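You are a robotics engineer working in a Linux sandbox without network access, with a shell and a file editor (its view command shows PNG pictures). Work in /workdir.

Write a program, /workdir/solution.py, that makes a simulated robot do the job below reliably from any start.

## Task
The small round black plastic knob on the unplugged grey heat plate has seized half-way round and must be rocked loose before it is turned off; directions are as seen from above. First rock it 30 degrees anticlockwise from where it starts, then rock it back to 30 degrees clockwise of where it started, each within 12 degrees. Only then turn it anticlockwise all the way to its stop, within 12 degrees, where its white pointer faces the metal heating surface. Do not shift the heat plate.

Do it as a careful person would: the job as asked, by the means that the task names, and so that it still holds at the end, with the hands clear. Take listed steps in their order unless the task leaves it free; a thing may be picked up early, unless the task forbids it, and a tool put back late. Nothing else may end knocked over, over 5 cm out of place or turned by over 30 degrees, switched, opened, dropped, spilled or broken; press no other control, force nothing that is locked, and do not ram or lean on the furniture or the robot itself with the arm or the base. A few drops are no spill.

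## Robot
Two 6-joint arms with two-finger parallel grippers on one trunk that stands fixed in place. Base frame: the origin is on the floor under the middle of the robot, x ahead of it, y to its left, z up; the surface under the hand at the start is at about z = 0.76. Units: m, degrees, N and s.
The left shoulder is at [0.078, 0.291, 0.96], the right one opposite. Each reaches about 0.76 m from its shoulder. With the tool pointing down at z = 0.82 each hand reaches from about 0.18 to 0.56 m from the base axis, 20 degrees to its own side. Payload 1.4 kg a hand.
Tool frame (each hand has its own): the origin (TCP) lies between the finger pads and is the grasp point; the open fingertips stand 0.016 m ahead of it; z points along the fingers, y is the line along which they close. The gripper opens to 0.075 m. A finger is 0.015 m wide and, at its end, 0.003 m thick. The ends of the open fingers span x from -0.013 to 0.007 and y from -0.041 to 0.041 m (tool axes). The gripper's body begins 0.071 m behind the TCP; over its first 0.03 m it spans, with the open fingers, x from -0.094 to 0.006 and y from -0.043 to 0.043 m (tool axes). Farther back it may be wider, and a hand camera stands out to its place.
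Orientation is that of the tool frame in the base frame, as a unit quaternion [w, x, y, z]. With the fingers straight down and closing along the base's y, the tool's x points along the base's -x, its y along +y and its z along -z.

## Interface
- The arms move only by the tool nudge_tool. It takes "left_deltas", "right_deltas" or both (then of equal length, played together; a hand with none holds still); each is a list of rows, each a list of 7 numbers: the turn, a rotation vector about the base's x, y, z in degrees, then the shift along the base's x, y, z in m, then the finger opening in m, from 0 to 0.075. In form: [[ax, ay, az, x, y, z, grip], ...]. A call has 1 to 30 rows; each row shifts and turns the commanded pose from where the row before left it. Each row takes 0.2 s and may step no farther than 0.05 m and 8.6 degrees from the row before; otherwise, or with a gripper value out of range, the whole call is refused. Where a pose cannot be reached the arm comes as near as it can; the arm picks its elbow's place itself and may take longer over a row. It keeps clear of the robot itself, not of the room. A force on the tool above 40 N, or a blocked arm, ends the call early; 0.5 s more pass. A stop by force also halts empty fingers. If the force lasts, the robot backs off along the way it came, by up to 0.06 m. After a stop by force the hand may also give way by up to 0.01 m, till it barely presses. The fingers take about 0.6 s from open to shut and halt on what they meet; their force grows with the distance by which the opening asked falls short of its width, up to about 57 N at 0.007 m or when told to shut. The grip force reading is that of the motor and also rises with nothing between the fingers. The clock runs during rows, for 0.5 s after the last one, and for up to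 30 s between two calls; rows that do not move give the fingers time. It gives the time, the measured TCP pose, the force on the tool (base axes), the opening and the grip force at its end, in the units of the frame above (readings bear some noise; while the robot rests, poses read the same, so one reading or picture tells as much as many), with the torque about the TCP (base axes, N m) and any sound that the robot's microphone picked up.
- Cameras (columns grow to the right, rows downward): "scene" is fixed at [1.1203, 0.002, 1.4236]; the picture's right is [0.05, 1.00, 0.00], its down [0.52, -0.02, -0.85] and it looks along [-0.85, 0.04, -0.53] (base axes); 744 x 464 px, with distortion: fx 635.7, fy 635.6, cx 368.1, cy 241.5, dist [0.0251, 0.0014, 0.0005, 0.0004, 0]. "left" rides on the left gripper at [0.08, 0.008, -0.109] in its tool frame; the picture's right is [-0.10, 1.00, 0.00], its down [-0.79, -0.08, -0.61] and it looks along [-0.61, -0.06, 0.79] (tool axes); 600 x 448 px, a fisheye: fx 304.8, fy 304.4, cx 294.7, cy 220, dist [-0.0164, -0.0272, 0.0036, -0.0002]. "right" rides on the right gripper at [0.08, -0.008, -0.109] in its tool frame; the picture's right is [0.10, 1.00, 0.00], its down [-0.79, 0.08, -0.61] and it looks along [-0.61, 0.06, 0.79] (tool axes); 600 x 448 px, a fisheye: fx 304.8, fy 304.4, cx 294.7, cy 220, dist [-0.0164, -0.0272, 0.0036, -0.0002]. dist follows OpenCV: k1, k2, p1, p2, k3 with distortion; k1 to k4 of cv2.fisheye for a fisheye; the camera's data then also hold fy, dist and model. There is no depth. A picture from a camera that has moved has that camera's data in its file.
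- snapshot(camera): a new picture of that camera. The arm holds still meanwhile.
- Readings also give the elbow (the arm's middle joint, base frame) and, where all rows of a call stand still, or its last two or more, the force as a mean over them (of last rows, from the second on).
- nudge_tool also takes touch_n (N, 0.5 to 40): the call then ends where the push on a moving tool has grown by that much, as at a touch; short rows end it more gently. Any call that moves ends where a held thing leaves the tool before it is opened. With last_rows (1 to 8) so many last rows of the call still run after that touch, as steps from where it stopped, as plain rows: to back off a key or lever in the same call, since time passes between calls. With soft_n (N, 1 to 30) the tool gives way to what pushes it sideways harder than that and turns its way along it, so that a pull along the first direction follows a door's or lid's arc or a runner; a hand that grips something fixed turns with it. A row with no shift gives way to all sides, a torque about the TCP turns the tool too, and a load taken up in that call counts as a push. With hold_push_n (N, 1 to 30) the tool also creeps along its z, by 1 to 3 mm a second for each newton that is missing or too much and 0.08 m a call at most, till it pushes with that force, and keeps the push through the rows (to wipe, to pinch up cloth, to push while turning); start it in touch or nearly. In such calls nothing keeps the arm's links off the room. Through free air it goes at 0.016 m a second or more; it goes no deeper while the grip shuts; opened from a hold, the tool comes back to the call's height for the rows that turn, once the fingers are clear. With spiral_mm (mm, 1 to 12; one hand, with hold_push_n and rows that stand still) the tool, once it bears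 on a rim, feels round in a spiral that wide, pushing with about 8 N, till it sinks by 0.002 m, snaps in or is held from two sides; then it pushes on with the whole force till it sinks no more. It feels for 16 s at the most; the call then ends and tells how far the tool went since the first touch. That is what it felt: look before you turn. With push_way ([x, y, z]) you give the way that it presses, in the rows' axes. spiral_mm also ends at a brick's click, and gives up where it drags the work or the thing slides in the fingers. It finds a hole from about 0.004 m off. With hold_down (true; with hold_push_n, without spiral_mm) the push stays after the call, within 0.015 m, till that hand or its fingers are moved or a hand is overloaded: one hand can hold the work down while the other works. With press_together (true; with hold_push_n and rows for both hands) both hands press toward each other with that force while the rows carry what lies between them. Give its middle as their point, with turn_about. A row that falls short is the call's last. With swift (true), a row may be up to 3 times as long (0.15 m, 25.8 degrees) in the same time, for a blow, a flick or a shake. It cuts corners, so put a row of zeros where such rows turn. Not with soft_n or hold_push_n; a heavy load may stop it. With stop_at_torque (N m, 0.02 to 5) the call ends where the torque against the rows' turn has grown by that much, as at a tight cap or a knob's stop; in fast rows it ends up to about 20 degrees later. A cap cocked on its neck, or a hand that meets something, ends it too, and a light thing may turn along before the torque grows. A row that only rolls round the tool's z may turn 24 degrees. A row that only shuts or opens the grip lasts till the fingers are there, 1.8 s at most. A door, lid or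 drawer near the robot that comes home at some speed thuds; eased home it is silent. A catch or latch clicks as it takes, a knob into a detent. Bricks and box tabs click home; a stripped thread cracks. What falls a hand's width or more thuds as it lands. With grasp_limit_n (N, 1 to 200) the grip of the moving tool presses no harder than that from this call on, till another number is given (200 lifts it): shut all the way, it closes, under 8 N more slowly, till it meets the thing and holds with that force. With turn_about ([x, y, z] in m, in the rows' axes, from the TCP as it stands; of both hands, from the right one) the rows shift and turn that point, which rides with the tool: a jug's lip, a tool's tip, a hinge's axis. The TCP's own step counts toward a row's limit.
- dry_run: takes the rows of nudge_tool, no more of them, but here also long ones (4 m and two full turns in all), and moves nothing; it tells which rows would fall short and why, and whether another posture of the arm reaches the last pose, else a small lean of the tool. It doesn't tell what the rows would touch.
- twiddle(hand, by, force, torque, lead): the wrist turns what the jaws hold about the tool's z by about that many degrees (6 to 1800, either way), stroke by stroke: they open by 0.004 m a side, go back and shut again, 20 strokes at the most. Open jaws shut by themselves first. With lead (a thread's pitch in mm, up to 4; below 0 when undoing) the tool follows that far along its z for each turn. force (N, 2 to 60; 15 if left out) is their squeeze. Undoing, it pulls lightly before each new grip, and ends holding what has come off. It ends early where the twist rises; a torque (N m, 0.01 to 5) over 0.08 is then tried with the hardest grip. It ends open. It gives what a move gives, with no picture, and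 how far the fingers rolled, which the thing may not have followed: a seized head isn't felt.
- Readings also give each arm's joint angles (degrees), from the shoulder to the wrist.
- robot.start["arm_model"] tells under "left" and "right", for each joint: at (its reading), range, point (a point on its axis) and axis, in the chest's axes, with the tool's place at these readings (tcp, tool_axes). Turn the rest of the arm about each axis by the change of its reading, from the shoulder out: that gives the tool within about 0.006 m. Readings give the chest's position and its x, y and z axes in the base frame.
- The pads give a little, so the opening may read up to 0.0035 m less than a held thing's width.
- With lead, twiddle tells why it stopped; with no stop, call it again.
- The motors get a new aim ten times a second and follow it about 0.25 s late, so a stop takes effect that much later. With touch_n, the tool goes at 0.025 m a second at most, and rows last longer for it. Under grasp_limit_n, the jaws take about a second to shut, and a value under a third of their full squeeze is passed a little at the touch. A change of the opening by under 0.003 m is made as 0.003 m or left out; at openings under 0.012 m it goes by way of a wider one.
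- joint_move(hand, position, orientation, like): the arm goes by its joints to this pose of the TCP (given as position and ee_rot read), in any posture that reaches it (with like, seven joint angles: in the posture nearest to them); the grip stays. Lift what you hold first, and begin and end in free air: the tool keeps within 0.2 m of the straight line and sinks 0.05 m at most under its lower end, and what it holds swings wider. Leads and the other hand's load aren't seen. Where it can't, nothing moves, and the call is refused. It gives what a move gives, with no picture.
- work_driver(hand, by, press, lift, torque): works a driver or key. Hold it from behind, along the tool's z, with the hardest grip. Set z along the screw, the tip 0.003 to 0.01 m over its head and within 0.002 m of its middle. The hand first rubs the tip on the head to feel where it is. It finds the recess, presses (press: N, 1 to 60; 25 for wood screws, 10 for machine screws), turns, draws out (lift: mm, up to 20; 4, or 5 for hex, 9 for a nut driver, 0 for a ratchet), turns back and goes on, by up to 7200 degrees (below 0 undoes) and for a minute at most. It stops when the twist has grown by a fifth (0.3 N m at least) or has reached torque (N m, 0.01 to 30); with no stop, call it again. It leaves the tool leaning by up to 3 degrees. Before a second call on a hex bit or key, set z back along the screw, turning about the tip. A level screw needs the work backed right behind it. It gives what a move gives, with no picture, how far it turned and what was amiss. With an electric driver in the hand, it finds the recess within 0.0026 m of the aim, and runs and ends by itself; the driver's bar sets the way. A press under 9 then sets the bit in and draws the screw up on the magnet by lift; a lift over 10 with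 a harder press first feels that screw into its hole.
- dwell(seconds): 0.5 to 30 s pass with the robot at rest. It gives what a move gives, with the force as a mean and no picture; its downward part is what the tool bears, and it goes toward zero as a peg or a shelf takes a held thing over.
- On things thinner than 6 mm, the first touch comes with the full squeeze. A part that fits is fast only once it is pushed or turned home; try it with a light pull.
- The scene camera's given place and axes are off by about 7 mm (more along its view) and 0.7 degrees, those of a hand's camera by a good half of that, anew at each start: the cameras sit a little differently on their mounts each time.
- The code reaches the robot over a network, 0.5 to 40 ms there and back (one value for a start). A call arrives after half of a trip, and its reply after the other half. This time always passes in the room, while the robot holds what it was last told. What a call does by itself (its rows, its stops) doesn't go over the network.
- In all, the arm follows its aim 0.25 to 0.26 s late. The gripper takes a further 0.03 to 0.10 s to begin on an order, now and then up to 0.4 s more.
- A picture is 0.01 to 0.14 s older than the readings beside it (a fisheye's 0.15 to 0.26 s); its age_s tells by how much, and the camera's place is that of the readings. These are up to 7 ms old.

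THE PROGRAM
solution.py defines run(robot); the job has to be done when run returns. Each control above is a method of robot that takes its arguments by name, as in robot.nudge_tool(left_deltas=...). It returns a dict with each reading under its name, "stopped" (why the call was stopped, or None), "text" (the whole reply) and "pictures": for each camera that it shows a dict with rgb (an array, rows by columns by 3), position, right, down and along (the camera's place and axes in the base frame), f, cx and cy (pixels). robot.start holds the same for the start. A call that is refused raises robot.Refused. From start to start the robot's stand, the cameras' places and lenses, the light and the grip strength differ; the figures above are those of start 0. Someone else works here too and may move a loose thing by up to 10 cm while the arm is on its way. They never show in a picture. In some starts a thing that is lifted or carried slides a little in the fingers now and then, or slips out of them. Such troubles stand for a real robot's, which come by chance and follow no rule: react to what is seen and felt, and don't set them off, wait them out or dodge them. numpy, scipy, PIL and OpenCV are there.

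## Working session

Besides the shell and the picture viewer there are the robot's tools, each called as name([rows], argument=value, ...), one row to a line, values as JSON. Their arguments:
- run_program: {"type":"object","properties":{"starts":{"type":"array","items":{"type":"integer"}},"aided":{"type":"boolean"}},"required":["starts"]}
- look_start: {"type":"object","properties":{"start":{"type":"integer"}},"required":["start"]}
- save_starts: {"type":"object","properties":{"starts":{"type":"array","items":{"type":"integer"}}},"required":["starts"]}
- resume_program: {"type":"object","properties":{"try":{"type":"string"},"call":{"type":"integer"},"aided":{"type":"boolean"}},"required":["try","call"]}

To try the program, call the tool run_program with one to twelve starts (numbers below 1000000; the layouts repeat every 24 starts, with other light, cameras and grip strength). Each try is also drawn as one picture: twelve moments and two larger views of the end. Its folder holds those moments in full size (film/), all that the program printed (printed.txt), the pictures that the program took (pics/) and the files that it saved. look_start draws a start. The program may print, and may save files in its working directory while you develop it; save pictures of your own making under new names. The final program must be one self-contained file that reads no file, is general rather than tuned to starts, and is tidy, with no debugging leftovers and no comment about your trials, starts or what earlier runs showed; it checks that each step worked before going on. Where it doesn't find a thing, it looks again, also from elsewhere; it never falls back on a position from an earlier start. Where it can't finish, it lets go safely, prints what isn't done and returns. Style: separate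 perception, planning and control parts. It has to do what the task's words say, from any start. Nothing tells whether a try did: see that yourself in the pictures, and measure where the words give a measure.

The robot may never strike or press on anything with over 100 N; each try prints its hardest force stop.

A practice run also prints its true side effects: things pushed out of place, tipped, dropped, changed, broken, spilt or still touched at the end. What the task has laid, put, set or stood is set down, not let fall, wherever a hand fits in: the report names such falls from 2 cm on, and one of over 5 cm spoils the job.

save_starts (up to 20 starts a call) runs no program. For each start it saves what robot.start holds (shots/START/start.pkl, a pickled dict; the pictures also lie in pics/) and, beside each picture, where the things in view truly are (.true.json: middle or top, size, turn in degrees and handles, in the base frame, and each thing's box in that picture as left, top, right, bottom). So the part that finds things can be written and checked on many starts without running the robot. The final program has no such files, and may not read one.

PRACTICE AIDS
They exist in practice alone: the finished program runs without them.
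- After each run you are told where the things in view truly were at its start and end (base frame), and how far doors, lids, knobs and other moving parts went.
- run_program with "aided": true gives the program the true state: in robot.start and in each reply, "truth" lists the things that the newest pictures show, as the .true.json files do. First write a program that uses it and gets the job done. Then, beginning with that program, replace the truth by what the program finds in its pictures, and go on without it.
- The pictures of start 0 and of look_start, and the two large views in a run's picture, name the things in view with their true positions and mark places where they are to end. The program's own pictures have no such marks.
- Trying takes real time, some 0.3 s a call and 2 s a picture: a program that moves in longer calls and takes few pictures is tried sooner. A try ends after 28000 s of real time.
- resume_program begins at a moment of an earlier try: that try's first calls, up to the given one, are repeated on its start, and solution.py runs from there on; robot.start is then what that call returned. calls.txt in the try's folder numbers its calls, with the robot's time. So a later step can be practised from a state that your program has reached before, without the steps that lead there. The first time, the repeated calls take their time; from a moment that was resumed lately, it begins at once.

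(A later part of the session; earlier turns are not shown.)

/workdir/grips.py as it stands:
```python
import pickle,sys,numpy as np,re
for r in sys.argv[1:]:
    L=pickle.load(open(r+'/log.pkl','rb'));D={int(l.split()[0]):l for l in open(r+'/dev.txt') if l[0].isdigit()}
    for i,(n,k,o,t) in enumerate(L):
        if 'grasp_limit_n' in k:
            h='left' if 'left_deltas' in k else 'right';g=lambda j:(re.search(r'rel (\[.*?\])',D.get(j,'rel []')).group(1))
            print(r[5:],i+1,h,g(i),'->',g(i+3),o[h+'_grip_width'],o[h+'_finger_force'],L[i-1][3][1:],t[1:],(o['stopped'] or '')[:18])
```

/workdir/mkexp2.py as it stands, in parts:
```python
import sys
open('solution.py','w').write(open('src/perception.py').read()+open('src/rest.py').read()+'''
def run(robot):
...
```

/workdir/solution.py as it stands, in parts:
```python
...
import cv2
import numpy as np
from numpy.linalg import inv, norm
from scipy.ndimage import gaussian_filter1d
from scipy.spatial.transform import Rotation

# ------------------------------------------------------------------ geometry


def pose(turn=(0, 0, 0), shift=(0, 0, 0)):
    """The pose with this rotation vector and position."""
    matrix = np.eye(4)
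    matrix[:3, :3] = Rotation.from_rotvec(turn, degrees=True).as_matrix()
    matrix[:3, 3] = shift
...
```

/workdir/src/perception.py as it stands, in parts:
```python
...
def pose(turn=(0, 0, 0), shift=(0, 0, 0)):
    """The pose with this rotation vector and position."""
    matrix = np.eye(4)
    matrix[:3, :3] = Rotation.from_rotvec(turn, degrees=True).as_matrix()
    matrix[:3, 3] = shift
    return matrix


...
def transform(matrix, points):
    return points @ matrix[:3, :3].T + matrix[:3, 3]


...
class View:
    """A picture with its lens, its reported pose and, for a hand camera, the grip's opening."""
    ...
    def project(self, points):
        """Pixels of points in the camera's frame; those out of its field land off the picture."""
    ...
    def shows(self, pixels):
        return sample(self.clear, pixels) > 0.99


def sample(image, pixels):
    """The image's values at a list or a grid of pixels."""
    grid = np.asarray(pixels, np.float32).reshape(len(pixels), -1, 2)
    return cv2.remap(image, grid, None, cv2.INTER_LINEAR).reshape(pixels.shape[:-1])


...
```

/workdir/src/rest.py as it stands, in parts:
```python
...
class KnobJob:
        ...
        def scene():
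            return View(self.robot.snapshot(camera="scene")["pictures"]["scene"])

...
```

```bash
cd /workdir && tail -22 runs/015_start4/calls.txt | cut -c1-300; ls runs/015_start4/pics | tail -12; cat runs/015_start4/steer.txt; python - <<'EOF'
import json,glob,numpy as np
for s in (4,1,0,2):
    print(s)
    for f in sorted(glob.glob(f'runs/015_start{s}/pics/*left.json'))[-16:]:
        j=json.load(open(f));print(f[-14:],j['position'],j['along'])
EOF
```

```text
55 51.8 s nudge_tool
56 51.8 s snapshot
57 51.9 s snapshot
58 53.3 s nudge_tool
59 53.3 s snapshot
60 54.6 s nudge_tool
61 54.6 s snapshot
62 55.8 s nudge_tool
63 55.8 s snapshot
64 57.0 s nudge_tool
65 57.0 s snapshot
66 57.1 s snapshot
67 60.1 s nudge_tool
68 60.1 s snapshot
69 62.0 s nudge_tool
70 62.0 s snapshot
71 63.2 s nudge_tool
72 64.7 s nudge_tool
73 67.8 s nudge_tool
74 69.6 s nudge_tool
75 74.5 s nudge_tool
76 75.6 s nudge_tool
069_left.json
069_left.png
072_left.json
072_left.png
074_left.json
074_left.png
075_left.json
075_left.png
077_left.json
077_left.png
080_left.json
080_left.png
0.016 0.0 0 [ 1.   3.8 11.9]
0.016 0.0 1 [ 3.2 -1.1  7.1]
0.016 0.0 2 [ 3.1 -1.4  3.2]
0.016 0.0 3 [ 0.  -0.1 -0.5]
0.005 0.0 0 [ 2.6 -0.2 10.2]
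0.005 0.0 1 [ 1.7 -0.3  5.9]
0.005 0.0 2 [-0.2 -0.  -0.8]
0 0.0 0 [0.2 0.3 3.5]
0 0.0 1 [ 0.6 -0.1  2.6]
0 0.0 2 [ 1.9 -1.   1.1]
0 0.0 3 [-0.3  0.  -1.2]
0 0.0 4 [-0.3  0.  -1.2]
0 0.0 5 [-0.3  0.  -1.2]
0 0.0 6 [-1.5  0.7 -0.8]
0 0.0 7 [-1.1  0.6  0.7]
0 0.0 8 [-0.  -0.1 -0.7]
0.005 0.002 0 [-1.5  2.  -5.3]
0.005 0.002 1 [-2.   2.5 -3.8]
0.005 0.002 2 [-0.6  0.2  0.9]
0 0.0 0 [ 0.6 -1.9  5.7]
0 0.0 1 [ 1.9 -3.   2.9]
0 0.0 2 [ 2.4 -1.7  2.7]
0 0.0 3 [-0.1 -0.4  0.1]
0 0.0 4 [-0.1  0.   0. ]
4
/050_left.json [0.4024, 0.1038, 0.9155] [0.2643, -0.7481, -0.6087]
/053_left.json [0.4027, 0.1033, 0.9139] [0.2693, -0.7517, -0.6021]
/054_left.json [0.4027, 0.1033, 0.9139] [0.2693, -0.7517, -0.6021]
/056_left.json [0.4023, 0.1031, 0.9141] [0.2687, -0.7509, -0.6034]
/058_left.json [0.4023, 0.1031, 0.9141] [0.2686, -0.751, -0.6033]
/059_left.json [0.4023, 0.1031, 0.9141] [0.2686, -0.751, -0.6033]
/062_left.json [0.4022, 0.1038, 0.9155] [0.2661, -0.7487, -0.6071]
/064_left.json [0.4033, 0.1035, 0.9212] [0.2719, -0.7432, -0.6114]
/065_left.json [0.4033, 0.1035, 0.9212] [0.2719, -0.7432, -0.6114]
/067_left.json [0.4038, 0.102, 0.9179] [0.2762, -0.7484, -0.6029]
/069_left.json [0.4041, 0.1026, 0.9174] [0.2729, -0.7523, -0.5996]
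/072_left.json [0.4023, 0.1027, 0.9144] [0.2693, -0.7506, -0.6034]
/074_left.json [0.4021, 0.103, 0.9144] [0.2674, -0.7517, -0.6029]
/075_left.json [0.4021, 0.103, 0.9144] [0.2674, -0.7517, -0.6029]
/077_left.json [0.4038, 0.105, 0.9155] [0.2732, -0.7474, -0.6055]
/080_left.json [0.4033, 0.1042, 0.9156] [0.2716, -0.7477, -0.6059]
1
/057_left.json [0.4164, 0.1198, 0.9174] [0.2014, -0.7262, -0.6574]
/059_left.json [0.4161, 0.1203, 0.9144] [0.2017, -0.7277, -0.6557]
/062_left.json [0.4159, 0.1202, 0.914] [0.2005, -0.7296, -0.6539]
/064_left.json [0.4147, 0.12, 0.913] [0.1978, -0.7291, -0.6553]
/066_left.json [0.4147, 0.1198, 0.9128] [0.1964, -0.7303, -0.6543]
/068_left.json [0.415, 0.1199, 0.9128] [0.196, -0.7304, -0.6544]
/070_left.json [0.4147, 0.12, 0.9122] [0.1918, -0.7361, -0.6492]
/073_left.json [0.4148, 0.1199, 0.9123] [0.1918, -0.7355, -0.6498]
/075_left.json [0.4157, 0.1195, 0.9106] [0.1983, -0.7361, -0.6473]
/077_left.json [0.4143, 0.1204, 0.9117] [0.194, -0.7305, -0.6547]
/079_left.json [0.4142, 0.1204, 0.9119] [0.1931, -0.7299, -0.6556]
/081_left.json [0.4145, 0.1206, 0.912] [0.1955, -0.7292, -0.6558]
/084_left.json [0.4155, 0.1203, 0.9134] [0.1974, -0.7311, -0.6531]
/085_left.json [0.4155, 0.1203, 0.9134] [0.1974, -0.7311, -0.6531]
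/087_left.json [0.4169, 0.1216, 0.9119] [0.2057, -0.7289, -0.653]
/089_left.json [0.4163, 0.1214, 0.9131] [0.2047, -0.7268, -0.6556]
0
/048_left.json [0.3734, 0.1512, 0.9085] [0.2192, -0.7751, -0.5926]
/051_left.json [0.3729, 0.1509, 0.9087] [0.2198, -0.7745, -0.5931]
/053_left.json [0.3731, 0.151, 0.9087] [0.2201, -0.7746, -0.5929]
/054_left.json [0.3731, 0.151, 0.9087] [0.2201, -0.7746, -0.5929]
/056_left.json [0.374, 0.151, 0.9111] [0.2203, -0.7736, -0.5941]
/058_left.json [0.375, 0.1514, 0.9148] [0.2235, -0.7697, -0.598]
/059_left.json [0.375, 0.1513, 0.9148] [0.2231, -0.7698, -0.598]
/062_left.json [0.3756, 0.1501, 0.9142] [0.2243, -0.772, -0.5947]
/064_left.json [0.3736, 0.1512, 0.9104] [0.2228, -0.7713, -0.5962]
/066_left.json [0.3723, 0.1522, 0.9075] [0.2198, -0.7731, -0.5951]
/068_left.json [0.3723, 0.1522, 0.9075] [0.2198, -0.7731, -0.595]
/071_left.json [0.3725, 0.1519, 0.9079] [0.2197, -0.7733, -0.5948]
/073_left.json [0.373, 0.1515, 0.9088] [0.2202, -0.7739, -0.5938]
/074_left.json [0.373, 0.1515, 0.9088] [0.2202, -0.7739, -0.5938]
/077_left.json [0.3744, 0.1514, 0.9093] [0.2238, -0.7782, -0.5868]
/079_left.json [0.3744, 0.1514, 0.9094] [0.224, -0.7781, -0.5869]
2
/044_left.json [0.4413, 0.0866, 0.907] [0.2458, -0.8002, -0.5472]
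/046_left.json [0.4407, 0.0872, 0.9037] [0.245, -0.7995, -0.5484]
/047_left.json [0.4407, 0.0872, 0.9037] [0.245, -0.7995, -0.5484]
/049_left.json [0.4406, 0.0873, 0.9036] [0.2476, -0.7984, -0.5488]
/052_left.json [0.4404, 0.0871, 0.9035] [0.2473, -0.7984, -0.5489]
/053_left.json [0.4404, 0.0871, 0.9035] [0.2473, -0.7984, -0.5489]
/055_left.json [0.4405, 0.0874, 0.9057] [0.2492, -0.7954, -0.5525]
/057_left.json [0.4416, 0.0869, 0.908] [0.2506, -0.7962, -0.5507]
/058_left.json [0.4416, 0.0869, 0.908] [0.2506, -0.7963, -0.5507]
/060_left.json [0.4414, 0.0865, 0.9072] [0.2513, -0.7975, -0.5485]
/063_left.json [0.4408, 0.0877, 0.9037] [0.2497, -0.7959, -0.5516]
/065_left.json [0.4403, 0.0869, 0.9033] [0.2488, -0.7962, -0.5516]
/067_left.json [0.4406, 0.0873, 0.903] [0.2462, -0.7992, -0.5484]
/068_left.json [0.4406, 0.0873, 0.903] [0.2462, -0.7992, -0.5484]
/071_left.json [0.4399, 0.0883, 0.8995] [0.2468, -0.7974, -0.5506]
/073_left.json [0.4403, 0.0879, 0.8995] [0.2488, -0.7967, -0.5509]
```

```bash
cd /workdir && python - <<'EOF'
import json,glob
for f in sorted(glob.glob('shots/0/pics/*true.json'))[:3]:
    j=json.load(open(f))
    L=j if isinstance(j,list) else j.get('things',j)
    for x in L:
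        if 'heat' in x['name']: print(f[-22:],x)
EOF
```

```text
ics/000_left.true.json {'name': 'heat plate dial', 'centre': [0.405, 0.045, 0.812], 'handles': [[0.405, 0.045, 0.815]], 'moves': 'turns', 'axis': [0.0, 0.0, -1.0], 'pivot': [0.405, 0.045, 0.802], 'now': 90.0, 'shut_open': [0.0, 180.0], 'box': [199, 188, 213, 206]}
ics/000_left.true.json {'name': 'heat plate plug', 'centre': [0.417, -0.148, 0.781], 'size': [0.036, 0.04, 0.043], 'yaw': -136.0, 'tilt': 1, 'foot_top_z': [0.76, 0.803], 'box': [87, 198, 114, 231]}
ics/000_left.true.json {'name': 'heat plate cord', 'centre': [0.459, -0.083, 0.813], 'corners': [[0.535, -0.11, 0.782], [0.53, -0.097, 0.812], [0.39, -0.082, 0.802], [0.397, -0.127, 0.793]], 'top_z': 0.834, 'box': [103, 190, 154, 268]}
ics/000_left.true.json {'name': 'heat plate', 'centre': [0.488, 0.007, 0.785], 'size': [0.13, 0.23, 0.05], 'yaw': -135.0, 'tilt': 0, 'foot_top_z': [0.76, 0.81], 'box': [143, 148, 287, 275]}
cs/000_right.true.json {'name': 'heat plate dial', 'centre': [0.405, 0.045, 0.812], 'handles': [[0.405, 0.045, 0.815]], 'moves': 'turns', 'axis': [0.0, 0.0, -1.0], 'pivot': [0.405, 0.045, 0.802], 'now': 90.0, 'shut_open': [0.0, 180.0]}
cs/000_right.true.json {'name': 'heat plate plug', 'centre': [0.417, -0.148, 0.781], 'size': [0.036, 0.04, 0.043], 'yaw': -136.0, 'tilt': 1, 'foot_top_z': [0.76, 0.803], 'box': [212, 227, 258, 270]}
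cs/000_right.true.json {'name': 'heat plate cord', 'centre': [0.459, -0.083, 0.813], 'corners': [[0.535, -0.11, 0.782], [0.53, -0.097, 0.812], [0.39, -0.082, 0.802], [0.397, -0.127, 0.793]], 'top_z': 0.834, 'box': [253, 229, 318, 328]}
cs/000_right.true.json {'name': 'heat plate', 'centre': [0.488, 0.007, 0.785], 'size': [0.13, 0.23, 0.05], 'yaw': -135.0, 'tilt': 0, 'foot_top_z': [0.76, 0.81], 'box': [261, 209, 445, 349]}
cs/000_scene.true.json {'name': 'heat plate dial', 'centre': [0.405, 0.045, 0.812], 'handles': [[0.405, 0.045, 0.815]], 'moves': 'turns', 'axis': [0.0, 0.0, -1.0], 'pivot': [0.405, 0.045, 0.802], 'now': 90.0, 'shut_open': [0.0, 180.0], 'box': [354, 333, 370, 349]}
cs/000_scene.true.json {'name': 'heat plate plug', 'centre': [0.417, -0.148, 0.781], 'size': [0.036, 0.04, 0.043], 'yaw': -136.0, 'tilt': 1, 'foot_top_z': [0.76, 0.803], 'box': [213, 347, 252, 381]}
cs/000_scene.true.json {'name': 'heat plate cord', 'centre': [0.459, -0.083, 0.813], 'corners': [[0.535, -0.11, 0.782], [0.53, -0.097, 0.812], [0.39, -0.082, 0.802], [0.397, -0.127, 0.793]], 'top_z': 0.834, 'box': [248, 341, 294, 430]}
cs/000_scene.true.json {'name': 'heat plate', 'centre': [0.488, 0.007, 0.785], 'size': [0.13, 0.23, 0.05], 'yaw': -135.0, 'tilt': 0, 'foot_top_z': [0.76, 0.81], 'box': [243, 328, 425, 482]}
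```

```bash
cd /workdir && python - <<'EOF'
from PIL import Image
import glob
ims=[]
for f,b in (('shots/0/pics/000_scene.png',(200,320,360,464)),('shots/3/pics/000_scene.png',(200,320,360,464)),('shots/0/pics/000_right.png',(200,210,360,354)),('runs/015_start2/film/'+sorted(glob.os.listdir('runs/015_start2/film'))[-1],(180,320,340,464))):
    im=Image.open(f).convert('RGB');print(im.size);ims.append(im.crop(b).resize((640,576),Image.LANCZOS))
W=Image.new('RGB',(1280,1152))
for i,im in enumerate(ims): W.paste(im,((i%2)*640,(i//2)*576))
W.save('v/cordzoom.png')
EOF
```

```text
(744, 464)
(744, 464)
(600, 448)
(640, 400)
```

View /workdir/v/cordzoom.png

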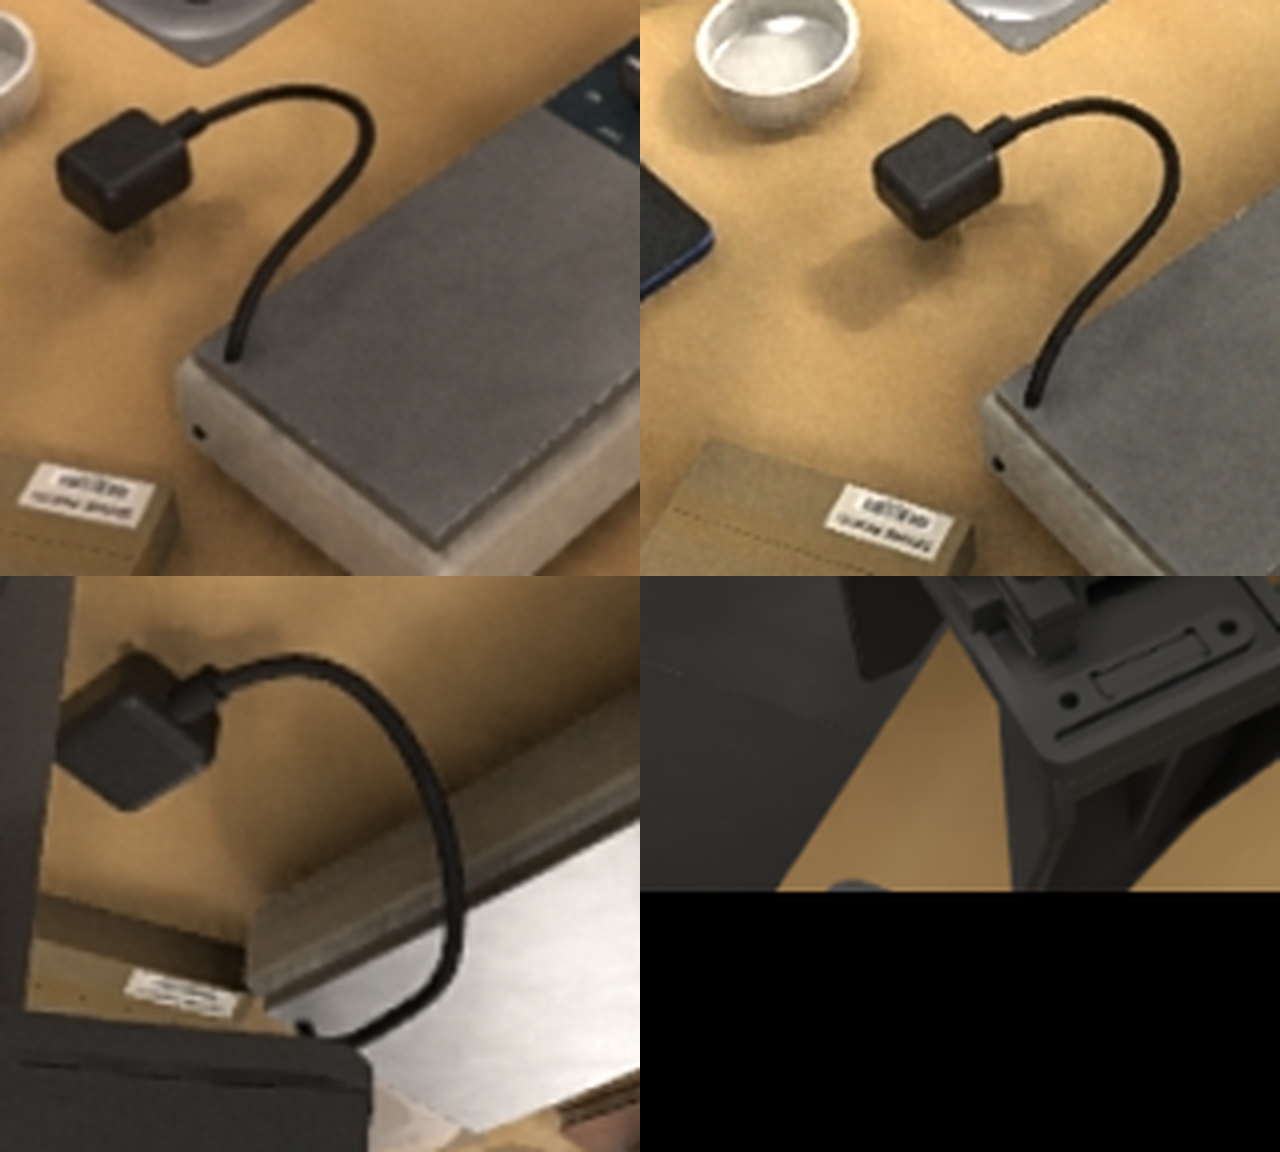

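```bash
cd /workdir && cat > mkexp3.py <<'EOF'
import sys
open('solution.py','w').write('''
import numpy as np
def run(robot):
    h=%r;last=[None];st={'big':False}
    def rep(tag,r=None):
        o=robot.snapshot(camera=h);t={x['name']:x for x in o['truth']};pl=t.get('heat plate plug',{})
        s=(t['heat plate']['centre'],t['heat plate']['yaw'],pl.get('yaw'),pl.get('tilt'),[c[2] for c in t.get('heat plate cord',{}).get('corners',[])])
        st['big']=abs(t['heat plate']['yaw']+135)>1
        print(tag,*([r['clock'],r[h+'_position'],r[h+'_grip_width'],r[h+'_finger_force'],r[h+'_contact_force']] if r else []),t.get('heat plate dial',{}).get('now'),s if s!=last[0] else '');last[0]=s
    def g(w,n=5,d=(0,0,0,0,0,0),**k):
        return robot.nudge_tool(**{h+'_deltas':[[*d,w]]*n},**k)
'''%sys.argv[1]+sys.stdin.read())
EOF
python mkexp3.py left <<'EOF'
    for k in range(4):
        rep('shut',g(0,grasp_limit_n=25))
        rep('open',g(.042))
        if st['big']: break
        robot.dwell(seconds=8)
EOF
```

```text
(no output)
```

resume_program(try="015_start4", call=66, aided=true)

```text
start 4: the program ran to its end; ended at 100 s after 19 calls; force stops 0; side effects: heat plate was pushed out of place; heat plate cord was pushed out of place; picture: runs/016_start4/film.png
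truly, at the start (base frame, m): heat plate dial middle [0.441, 0.009, 0.812], turned to 90.0 degrees (shut 0.0, open 180.0); bottle cap middle [0.311, -0.325, 0.883], turned -135.0 degrees; heat plate cord middle [0.494, -0.118, 0.813]; heat plate plug middle [0.453, -0.183, 0.781], turned -136.0 degrees; small dish middle [0.375, -0.262, 0.771], turned -135.0 degrees; alcohol bottle middle [0.311, -0.325, 0.824], turned -135.0 degrees; bottom cover middle [0.184, -0.205, 0.762], turned -133.0 degrees; heat plate middle [0.523, -0.028, 0.785], turned -135.0 degrees; phone middle [0.495, -0.339, 0.764], turned -131.0 degrees; small taped carton middle [0.606, -0.207, 0.771], turned -107.0 degrees; screen cloth middle [0.244, -0.409, 0.761], its own corners [[0.247, -0.308, 0.761], [0.148, -0.405, 0.761], [0.241, -0.506, 0.761], [0.34, -0.41, 0.761]], 100% lying open; phone middle [0.435, -0.407, 0.764], turned -138.0 degrees; precision screwdriver middle [0.619, 0.208, 0.767], turned 39.0 degrees; opening card middle [0.6, 0.324, 0.763], turned -110.0 degrees; test key middle [0.301, -0.496, 0.776], slid to -0.0 (shut 0.0, open 0.002); battery tester middle [0.34, -0.495, 0.771], turned -135.0 degrees
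truly, at the end (base frame, m): heat plate dial middle [0.444, 0.013, 0.812], turned to 120.6 degrees (shut 0.0, open 180.0); heat plate middle [0.533, 0.031, 0.785], turned -99.0 degrees; heat plate cord middle [0.565, -0.071, 0.83]; bottle cap middle [0.311, -0.325, 0.883], turned -135.0 degrees; heat plate plug middle [0.556, -0.131, 0.78], turned -85.0 degrees; alcohol bottle middle [0.311, -0.325, 0.824], turned -135.0 degrees; bottom cover middle [0.184, -0.205, 0.762], turned -133.0 degrees; small dish middle [0.375, -0.262, 0.771], turned -135.0 degrees; silver driver swivel middle [0.658, 0.16, 0.77], turned to -0.0 degrees (shut 0.0, open 360.0); precision screwdriver middle [0.619, 0.208, 0.767], turned 39.0 degrees; memory stick middle [0.705, 0.085, 0.775], turned -133.0 degrees; notebook cover middle [0.711, 0.082, 0.77], turned to -0.0 degrees (shut 0.0, open 180.0); small taped carton middle [0.606, -0.207, 0.771], turned -107.0 degrees; notebook middle [0.711, 0.082, 0.765], turned -146.0 degrees; earbud case lid middle [0.726, 0.046, 0.788], turned to -0.0 degrees (shut 0.0, open 105.0); earbud case middle [0.726, 0.046, 0.777], turned -146.0 degrees
truly, parts that move: heat plate dial turns from 0 (shut) to 180 (open) degrees: 90 at the start, 89.6 to 120.7 on the way, 120.6 at the end; test key slides from 0 (shut) to 2 (open) mm: -0 at the start, -0 to -0 on the way, -0 at the end; notebook cover turns from 0 (shut) to 180 (open) degrees: -0 at the start, -0 to -0 on the way, -0 at the end; earbud case lid turns from 0 (shut) to 105 (open) degrees: -0 at the start, -0 to -0 on the way, -0 at the end; silver driver swivel turns from 0 (shut) to 360 (open) degrees: -0 at the start, -0 to -0 on the way, -0 at the end
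shut 59.8 [0.4381, 0.0021, 0.8296] 0.0233 21.9 [-0.6, -0.4, -0.5] 89.9 ([0.523, -0.028, 0.785], -135.0, -136.0, 1, [0.782, 0.812, 0.802, 0.793])
open 61.6 [0.4379, 0.0023, 0.8296] 0.0423 0.0 [-1.6, 1.7, -0.3] 89.9 
shut 72.6 [0.4385, 0.0025, 0.83] 0.0233 22.2 [2.7, -1.1, 0.4] 89.8 
open 74.3 [0.4381, 0.0024, 0.83] 0.0423 0.0 [0.8, 0.3, 0.3] 89.8 
shut 85.4 [0.4383, 0.0029, 0.8303] 0.0233 22.1 [-1.1, 0.9, -0.8] 89.6 
open 87.1 [0.4382, 0.0027, 0.8303] 0.0423 0.0 [-0.4, 0.0, -0.8] 89.6 
shut 98.2 [0.4406, 0.0058, 0.8296] 0.0233 21.5 [-1.7, 1.9, -0.4] 120.7 ([0.533, 0.031, 0.785], -99.0, -85.0, 35, [0.805, 0.784, 0.809, 0.835])
open 99.9 [0.4405, 0.0056, 0.8296] 0.0423 0.1 [-0.1, 1.6, -0.5] 120.6 ([0.533, 0.031, 0.785], -99.0, -85.0, 34, [0.805, 0.784, 0.809, 0.835])
```

```bash
cd /workdir && python mkexp3.py left <<'EOF'
    import sys
    sys.stdout=open('dev.txt','w')
    robot.snapshot(camera='scene')
    for k in range(16):
        g(.029,2);r=g(.0255,2)
        print(r[h+'_grip_width'],r[h+'_finger_force'],end=' ')
        rep('shut',g(.0223,2))
        robot.snapshot(camera='scene')
        g(.0255,2);g(.029,2)
        rep('   open',g(.042,2))
        if st['big']: break
        robot.dwell(seconds=4)
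    sys.stdout.flush()
EOF
cat > reg.py <<'EOF'
import sys,glob,cv2,numpy as np,json
exec(open('src/perception.py').read())
from PIL import Image
def load(f):
    j=json.load(open(f[:-4]+'.json'));j['rgb']=np.array(Image.open(f).convert('RGB'));return View(j)
for r in sys.argv[1:]:
    F=sorted(glob.glob(r+'/pics/*scene.png'));v0=load(F[0]);s=int(r.split('start')[1])%24
    piv=[(0.405,0.045),(0.441,0.009),(0.476,-0.026)][{21:1,22:2,23:2}.get(s,s%3)]
    P=pose((0,0,-45),(*piv,.802))
    g=np.stack(np.meshgrid(np.arange(.04,.23,.001),np.arange(-.045,.125,.001),[0.]),-1)[:,:,0]
    def im(v,d): return sample(cv2.GaussianBlur(v.grey,(0,0),1),v.project(transform(inv(v0.pose)@P@pose((0,0,d[2]),(d[0]/1000,d[1]/1000,0)),g))).ravel()
    ok=v0.shows(v0.project(transform(inv(v0.pose)@P,g))).ravel()
    for f in F:
        v=load(f)
        if f==F[min(1,len(F)-1)] or f==F[0]: ref=im(v,[0,0,0])
        d=np.zeros(3)
        for it in range(6):
            a=im(v,d);J=np.column_stack([(im(v,d+e*.3)-im(v,d-e*.3))/.6 for e in np.eye(3)]+[a,np.ones_like(a)])
            d+=np.linalg.lstsq(J[ok],(ref-a)[ok],rcond=None)[0][:3]
        print(f[-13:-10],d.round(2),'anchor y %.2f'%(d[1]+200*np.radians(d[2])))
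EOF
```

```text
(no output)
```

resume_program(try="015_start4", call=66, aided=true)

```text
start 4: the program ran to its end; ended at 87 s after 30 calls; force stops 0; side effects: heat plate was pushed out of place; heat plate cord was pushed out of place; picture: runs/017_start4/film.png
truly, at the start (base frame, m): heat plate dial middle [0.441, 0.009, 0.812], turned to 90.0 degrees (shut 0.0, open 180.0); bottle cap middle [0.311, -0.325, 0.883], turned -135.0 degrees; heat plate cord middle [0.494, -0.118, 0.813]; heat plate plug middle [0.453, -0.183, 0.781], turned -136.0 degrees; small dish middle [0.375, -0.262, 0.771], turned -135.0 degrees; alcohol bottle middle [0.311, -0.325, 0.824], turned -135.0 degrees; bottom cover middle [0.184, -0.205, 0.762], turned -133.0 degrees; heat plate middle [0.523, -0.028, 0.785], turned -135.0 degrees; phone middle [0.495, -0.339, 0.764], turned -131.0 degrees; small taped carton middle [0.606, -0.207, 0.771], turned -107.0 degrees; screen cloth middle [0.244, -0.409, 0.761], its own corners [[0.247, -0.308, 0.761], [0.148, -0.405, 0.761], [0.241, -0.506, 0.761], [0.34, -0.41, 0.761]], 100% lying open; phone middle [0.435, -0.407, 0.764], turned -138.0 degrees; precision screwdriver middle [0.619, 0.208, 0.767], turned 39.0 degrees; opening card middle [0.6, 0.324, 0.763], turned -110.0 degrees; test key middle [0.301, -0.496, 0.776], slid to -0.0 (shut 0.0, open 0.002); battery tester middle [0.34, -0.495, 0.771], turned -135.0 degrees
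truly, at the end (base frame, m): heat plate dial middle [0.448, 0.018, 0.812], turned to 91.2 degrees (shut 0.0, open 180.0); heat plate middle [0.512, 0.082, 0.785], turned -66.0 degrees; bottle cap middle [0.311, -0.325, 0.883], turned -135.0 degrees; heat plate cord middle [0.602, 0.013, 0.807]; alcohol bottle middle [0.311, -0.325, 0.824], turned -135.0 degrees; heat plate plug middle [0.663, -0.03, 0.781], turned -54.0 degrees; bottom cover middle [0.184, -0.205, 0.762], turned -133.0 degrees; small dish middle [0.375, -0.262, 0.771], turned -135.0 degrees; precision screwdriver middle [0.619, 0.208, 0.767], turned 39.0 degrees; small taped carton middle [0.606, -0.207, 0.771], turned -107.0 degrees; earbud case lid middle [0.725, 0.051, 0.789], turned to -0.0 degrees (shut 0.0, open 105.0); earbud case middle [0.725, 0.051, 0.778], turned -143.0 degrees; memory stick middle [0.714, 0.094, 0.777], turned -138.0 degrees; notebook cover middle [0.719, 0.092, 0.772], turned to -0.0 degrees (shut 0.0, open 180.0); notebook middle [0.719, 0.092, 0.766], turned -146.0 degrees; screen cloth middle [0.244, -0.409, 0.761], its own corners [[0.247, -0.308, 0.761], [0.148, -0.405, 0.761], [0.241, -0.506, 0.761], [0.34, -0.41, 0.761]], 100% lying open
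truly, parts that move: heat plate dial turns from 0 (shut) to 180 (open) degrees: 90 at the start, 89.8 to 91.2 on the way, 91.2 at the end; test key slides from 0 (shut) to 2 (open) mm: -0 at the start, -0 to -0 on the way, -0 at the end; silver driver swivel turns from 0 (shut) to 360 (open) degrees: -0 at the start, -0 to -0 on the way, -0 at the end; notebook cover turns from 0 (shut) to 180 (open) degrees: -0 at the start, -0 to -0 on the way, -0 at the end; earbud case lid turns from 0 (shut) to 105 (open) degrees: -0 at the start, -0 to -0 on the way, -0 at the end
```

```bash
cd /workdir; cat runs/017_start4/dev.txt; python reg.py runs/017_start4; tail -32 runs/017_start4/calls.txt | tr '\n' ';'
```

```text
0.0244 0.0 shut 61.4 [0.4382, 0.0023, 0.8297] 0.0235 11.7 [-2.0, 1.4, 0.1] 89.9 ([0.523, -0.028, 0.785], -135.0, -136.0, 1, [0.782, 0.812, 0.802, 0.793])
   open 64.4 [0.4374, 0.0022, 0.8295] 0.0425 0.1 [-1.6, 2.0, -0.9] 89.9 
0.0245 0.3 shut 73.4 [0.4381, 0.002, 0.8305] 0.0235 11.5 [-1.7, 0.5, -0.4] 89.8 
   open 76.3 [0.438, 0.0017, 0.8307] 0.0415 0.2 [0.5, 0.5, -1.4] 89.8 
0.0252 0.0 shut 84.0 [0.4454, 0.0063, 0.8316] 0.0236 8.7 [3.4, -2.5, 0.6] 91.2 ([0.512, 0.082, 0.785], -66.0, -53.0, 15, [0.784, 0.784, 0.809, 0.788])
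   open 87.2 [0.4426, 0.0046, 0.8312] 0.0418 0.0 [2.2, -0.9, 0.3] 91.2 ([0.512, 0.082, 0.785], -66.0, -54.0, 15, [0.784, 0.784, 0.809, 0.788])
078 [0. 0. 0.] anchor y 0.00
083 [0. 0. 0.] anchor y 0.00
094 [ 0.02 -0.19 -0.01] anchor y -0.21
105 [-1.5   5.36  1.57] anchor y 10.83
65 57.0 s snapshot;66 57.1 s snapshot;67 57.1 s snapshot;68 58.9 s nudge_tool;69 60.5 s nudge_tool;70 61.4 s nudge_tool;71 61.4 s snapshot;72 61.4 s snapshot;73 62.4 s nudge_tool;74 63.3 s nudge_tool;75 64.4 s nudge_tool;76 64.4 s snapshot;77 68.9 s dwell;78 70.8 s nudge_tool;79 72.5 s nudge_tool;80 73.4 s nudge_tool;81 73.4 s snapshot;82 73.4 s snapshot;83 74.3 s nudge_tool;84 75.2 s nudge_tool;85 76.3 s nudge_tool;86 76.3 s snapshot;87 80.9 s dwell;88 82.2 s nudge_tool;89 83.1 s nudge_tool;90 84.0 s nudge_tool;91 84.0 s snapshot;92 84.0 s snapshot;93 85.0 s nudge_tool;94 85.9 s nudge_tool;95 87.2 s nudge_tool;96 87.2 s snapshot;
```

```bash
cd /workdir && for r in runs/00[3-6]* runs/010*; do python grips.py $r 2>/dev/null | cut -c1-230; done; grep -H "^GRIP_POINT\|^GRIP_HEIGHT" runs/00[3-6]_start[015]/solution.py runs/009*/solution.py runs/01[0345]_start0/solution.py | cut -c1-100
```

```text
005_start0 58 left [ 0.  -0.1 -0.2  0.2 -0.7 -0.3] -> [ 0.2 -0.  -0.4  0.2 -0.1 -0.1] 0.0235 23.5 ([0.405, 0.045, 0.802], -135.0) ([0.405, 0.045, 0.802], -135.0) 
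005_start0 89 left [-0.4 -0.3 -0.7  0.3  0.  -0.2] -> [] 0.0425 0.1 ([0.405, 0.045, 0.802], -135.0) ([0.405, 0.045, 0.802], -135.0) 
005_start0 91 left [] -> [] 0.0751 0.1 ([0.405, 0.045, 0.802], -135.0) ([0.405, 0.045, 0.802], -135.0) 
006_start1 38 left [-0.1  0.1 -0.3 -0.1 -1.6 -0. ] -> [ 0.1  0.2 -0.4  0.4 -0.   0.7] 0.0232 21.4 ([0.441, 0.009, 0.802], -135.0) ([0.44, 0.009, 0.802], -135.0) 
006_start2 146 right [-0.1 -0.2 -0.   1.1 -0.9  0.8] -> [-0.1 -0.4 -0.5  1.  -0.   0.1] 0.0232 20.6 ([0.476, -0.026, 0.802], -135.0) ([0.476, -0.026, 0.802], -135.0) 
006_start24 47 left [-0.1  0.1 -0.2  0.3 -0.3 -0.3] -> [ 0.1 -0.1 -0.2  1.   0.1  1.2] 0.0232 22.0 ([0.405, 0.045, 0.802], -135.0) ([0.405, 0.045, 0.802], -135.0) 
006_start33 33 left [ 0.1  0.1 -0.1  0.1 -0.5  0.5] -> [ 0.2  0.1 -0.3  0.3 -0.  -0.8] 0.0235 25.3 ([0.405, 0.045, 0.802], -135.0) ([0.405, 0.045, 0.802], -135.0) 
006_start5 112 right [ 0.1 -0.1  0.1  0.8 -0.  -0.1] -> [ 0.3  0.2 -0.1  0.1 -0.   0. ] 0.0232 21.1 ([0.477, -0.025, 0.802], -133.0) ([0.477, -0.025, 0.802], -133.0) 
006_start8 134 right [ 0.2  0.1 -0.2  1.4 -0.  -0. ] -> [ 0.2 -0.2 -0.3  1.8 -0.1 -1.9] 0.0234 24.5 ([0.476, -0.024, 0.802], -133.0) ([0.476, -0.024, 0.802], -133.0) 
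010_start0 39 left [-0.2  0.4 -0.  -1.8 -1.8  1.5] -> [] 0.0 29.7 ([0.405, 0.045, 0.802], -135.0) ([0.426, 0.049, 0.802], -103.0) stopped in row 4 (
010_start0 77 left [-0.1  0.2 -0.  -0.7 -0.6  0.6] -> [-0.   0.5  0.  -1.1 -0.   2.5] 0.0235 22.9 ([0.426, 0.049, 0.802], -103.0) ([0.426, 0.049, 0.802], -103.0) 
010_start0 137 left [ 0.2  0.2  0.   0.4 -0.2  1.9] -> [ 0.2  0.2 -0.   0.5 -0.   2.1] 0.0235 22.1 ([0.426, 0.05, 0.802], -103.0) ([0.426, 0.05, 0.802], -103.0) 
010_start1 41 left [ 0.1  0.1 -0.2  0.6 -0.1  1. ] -> [ 0.   0.  -0.2  0.6 -0.   1.1] 0.0232 21.7 ([0.441, 0.009, 0.802], -135.0) ([0.441, 0.009, 0.802], -135.0) 
010_start2 40 left [-0.3  0.2  0.1 -1.3 -1.1 -0.7] -> [ 0.   0.3  0.1 -1.7  0.  -1.3] 0.0232 20.8 ([0.476, -0.026, 0.802], -135.0) ([0.476, -0.026, 0.802], -135.0) 
010_start2 96 left [ 0.1  0.   0.  -0.1 -0.2  1.1] -> [] 0.0 29.6 ([0.476, -0.026, 0.802], -135.0) ([0.496, -0.024, 0.802], -102.0) stopped in row 1 (
010_start2 149 left [ 0.6  0.5  0.1 -1.7  1.3 -0.3] -> [ 0.4  0.5  0.1 -1.4 -0.1  2.1] 0.0232 20.4 ([0.496, -0.024, 0.802], -102.0) ([0.496, -0.023, 0.802], -102.0) 
010_start2 292 left [-0.1 -0.3  0.   0.3 -0.2  1.8] -> [ 0.2 -0.4  0.5 -2.5 -0.1 -0.6] 0.0232 21.0 ([0.496, -0.022, 0.802], -102.0) ([0.496, -0.022, 0.802], -102.0) 
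010_start2 350 left [ 0.3  0.6  0.5 -2.5 -0.1 -0.1] -> [ 0.3  0.6  1.  -2.4 -0.   0.8] 0.0232 21.1 ([0.495, -0.021, 0.802], -102.0) ([0.495, -0.021, 0.802], -102.0) 
010_start5 46 right [-0.4  0.3  0.  -0.5 -0.6  1.8] -> [] 0.0 44.6 ([0.476, -0.026, 0.802], -135.0) ([0.491, -0.016, 0.802], -104.0) stopped in row 4 (
010_start5 428 right [ 0.3 -0.2 -0.2  2.2  0.3  1.1] -> [ 0.2 -0.2 -0.1  3.4 -0.2  3.4] 0.0235 20.7 ([0.491, -0.016, 0.802], -104.0) ([0.49, -0.016, 0.802], -104.0) 
010_start8 33 right [-0.8  0.4  0.1 -1.5 -0.2  1.6] -> [-0.3  0.6  0.2 -2.2 -0.1  2.3] 0.0231 25.2 ([0.476, -0.026, 0.802], -135.0) ([0.476, -0.026, 0.802], -135.0) 
runs/005_start0/solution.py:GRIP_POINT = np.array([-0.002, 0.0, 0.0085])    # the spot between the p
runs/006_start1/solution.py:GRIP_POINT = np.array([-0.002, 0.0, 0.009])     # the spot between the p
runs/006_start5/solution.py:GRIP_POINT = np.array([-0.002, 0.0, 0.009])     # the spot between the p
runs/009_start5/solution.py:GRIP_POINT = np.array([-0.002, 0.0, 0.009])     # the spot between the p
runs/010_start0/solution.py:GRIP_POINT = np.array([-0.001, 0.0, 0.012])     # the spot between the p
runs/010_start0/solution.py:GRIP_HEIGHT = 0.0125                            # its height; the tips s
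runs/013_start0/solution.py:GRIP_POINT = np.array([-0.001, 0.0, 0.012])     # the spot between the p
runs/013_start0/solution.py:GRIP_HEIGHT = 0.0125                            # its height; the tips s
runs/014_start0/solution.py:GRIP_POINT = np.array([-0.001, 0.0, 0.010])     # the spot between the p
runs/014_start0/solution.py:GRIP_HEIGHT = 0.012                             # its height; the tips s
runs/015_start0/solution.py:GRIP_POINT = np.array([-0.001, 0.0, 0.010])     # the spot between the p
runs/015_start0/solution.py:GRIP_HEIGHT = 0.012                             # its height; the tips s
```

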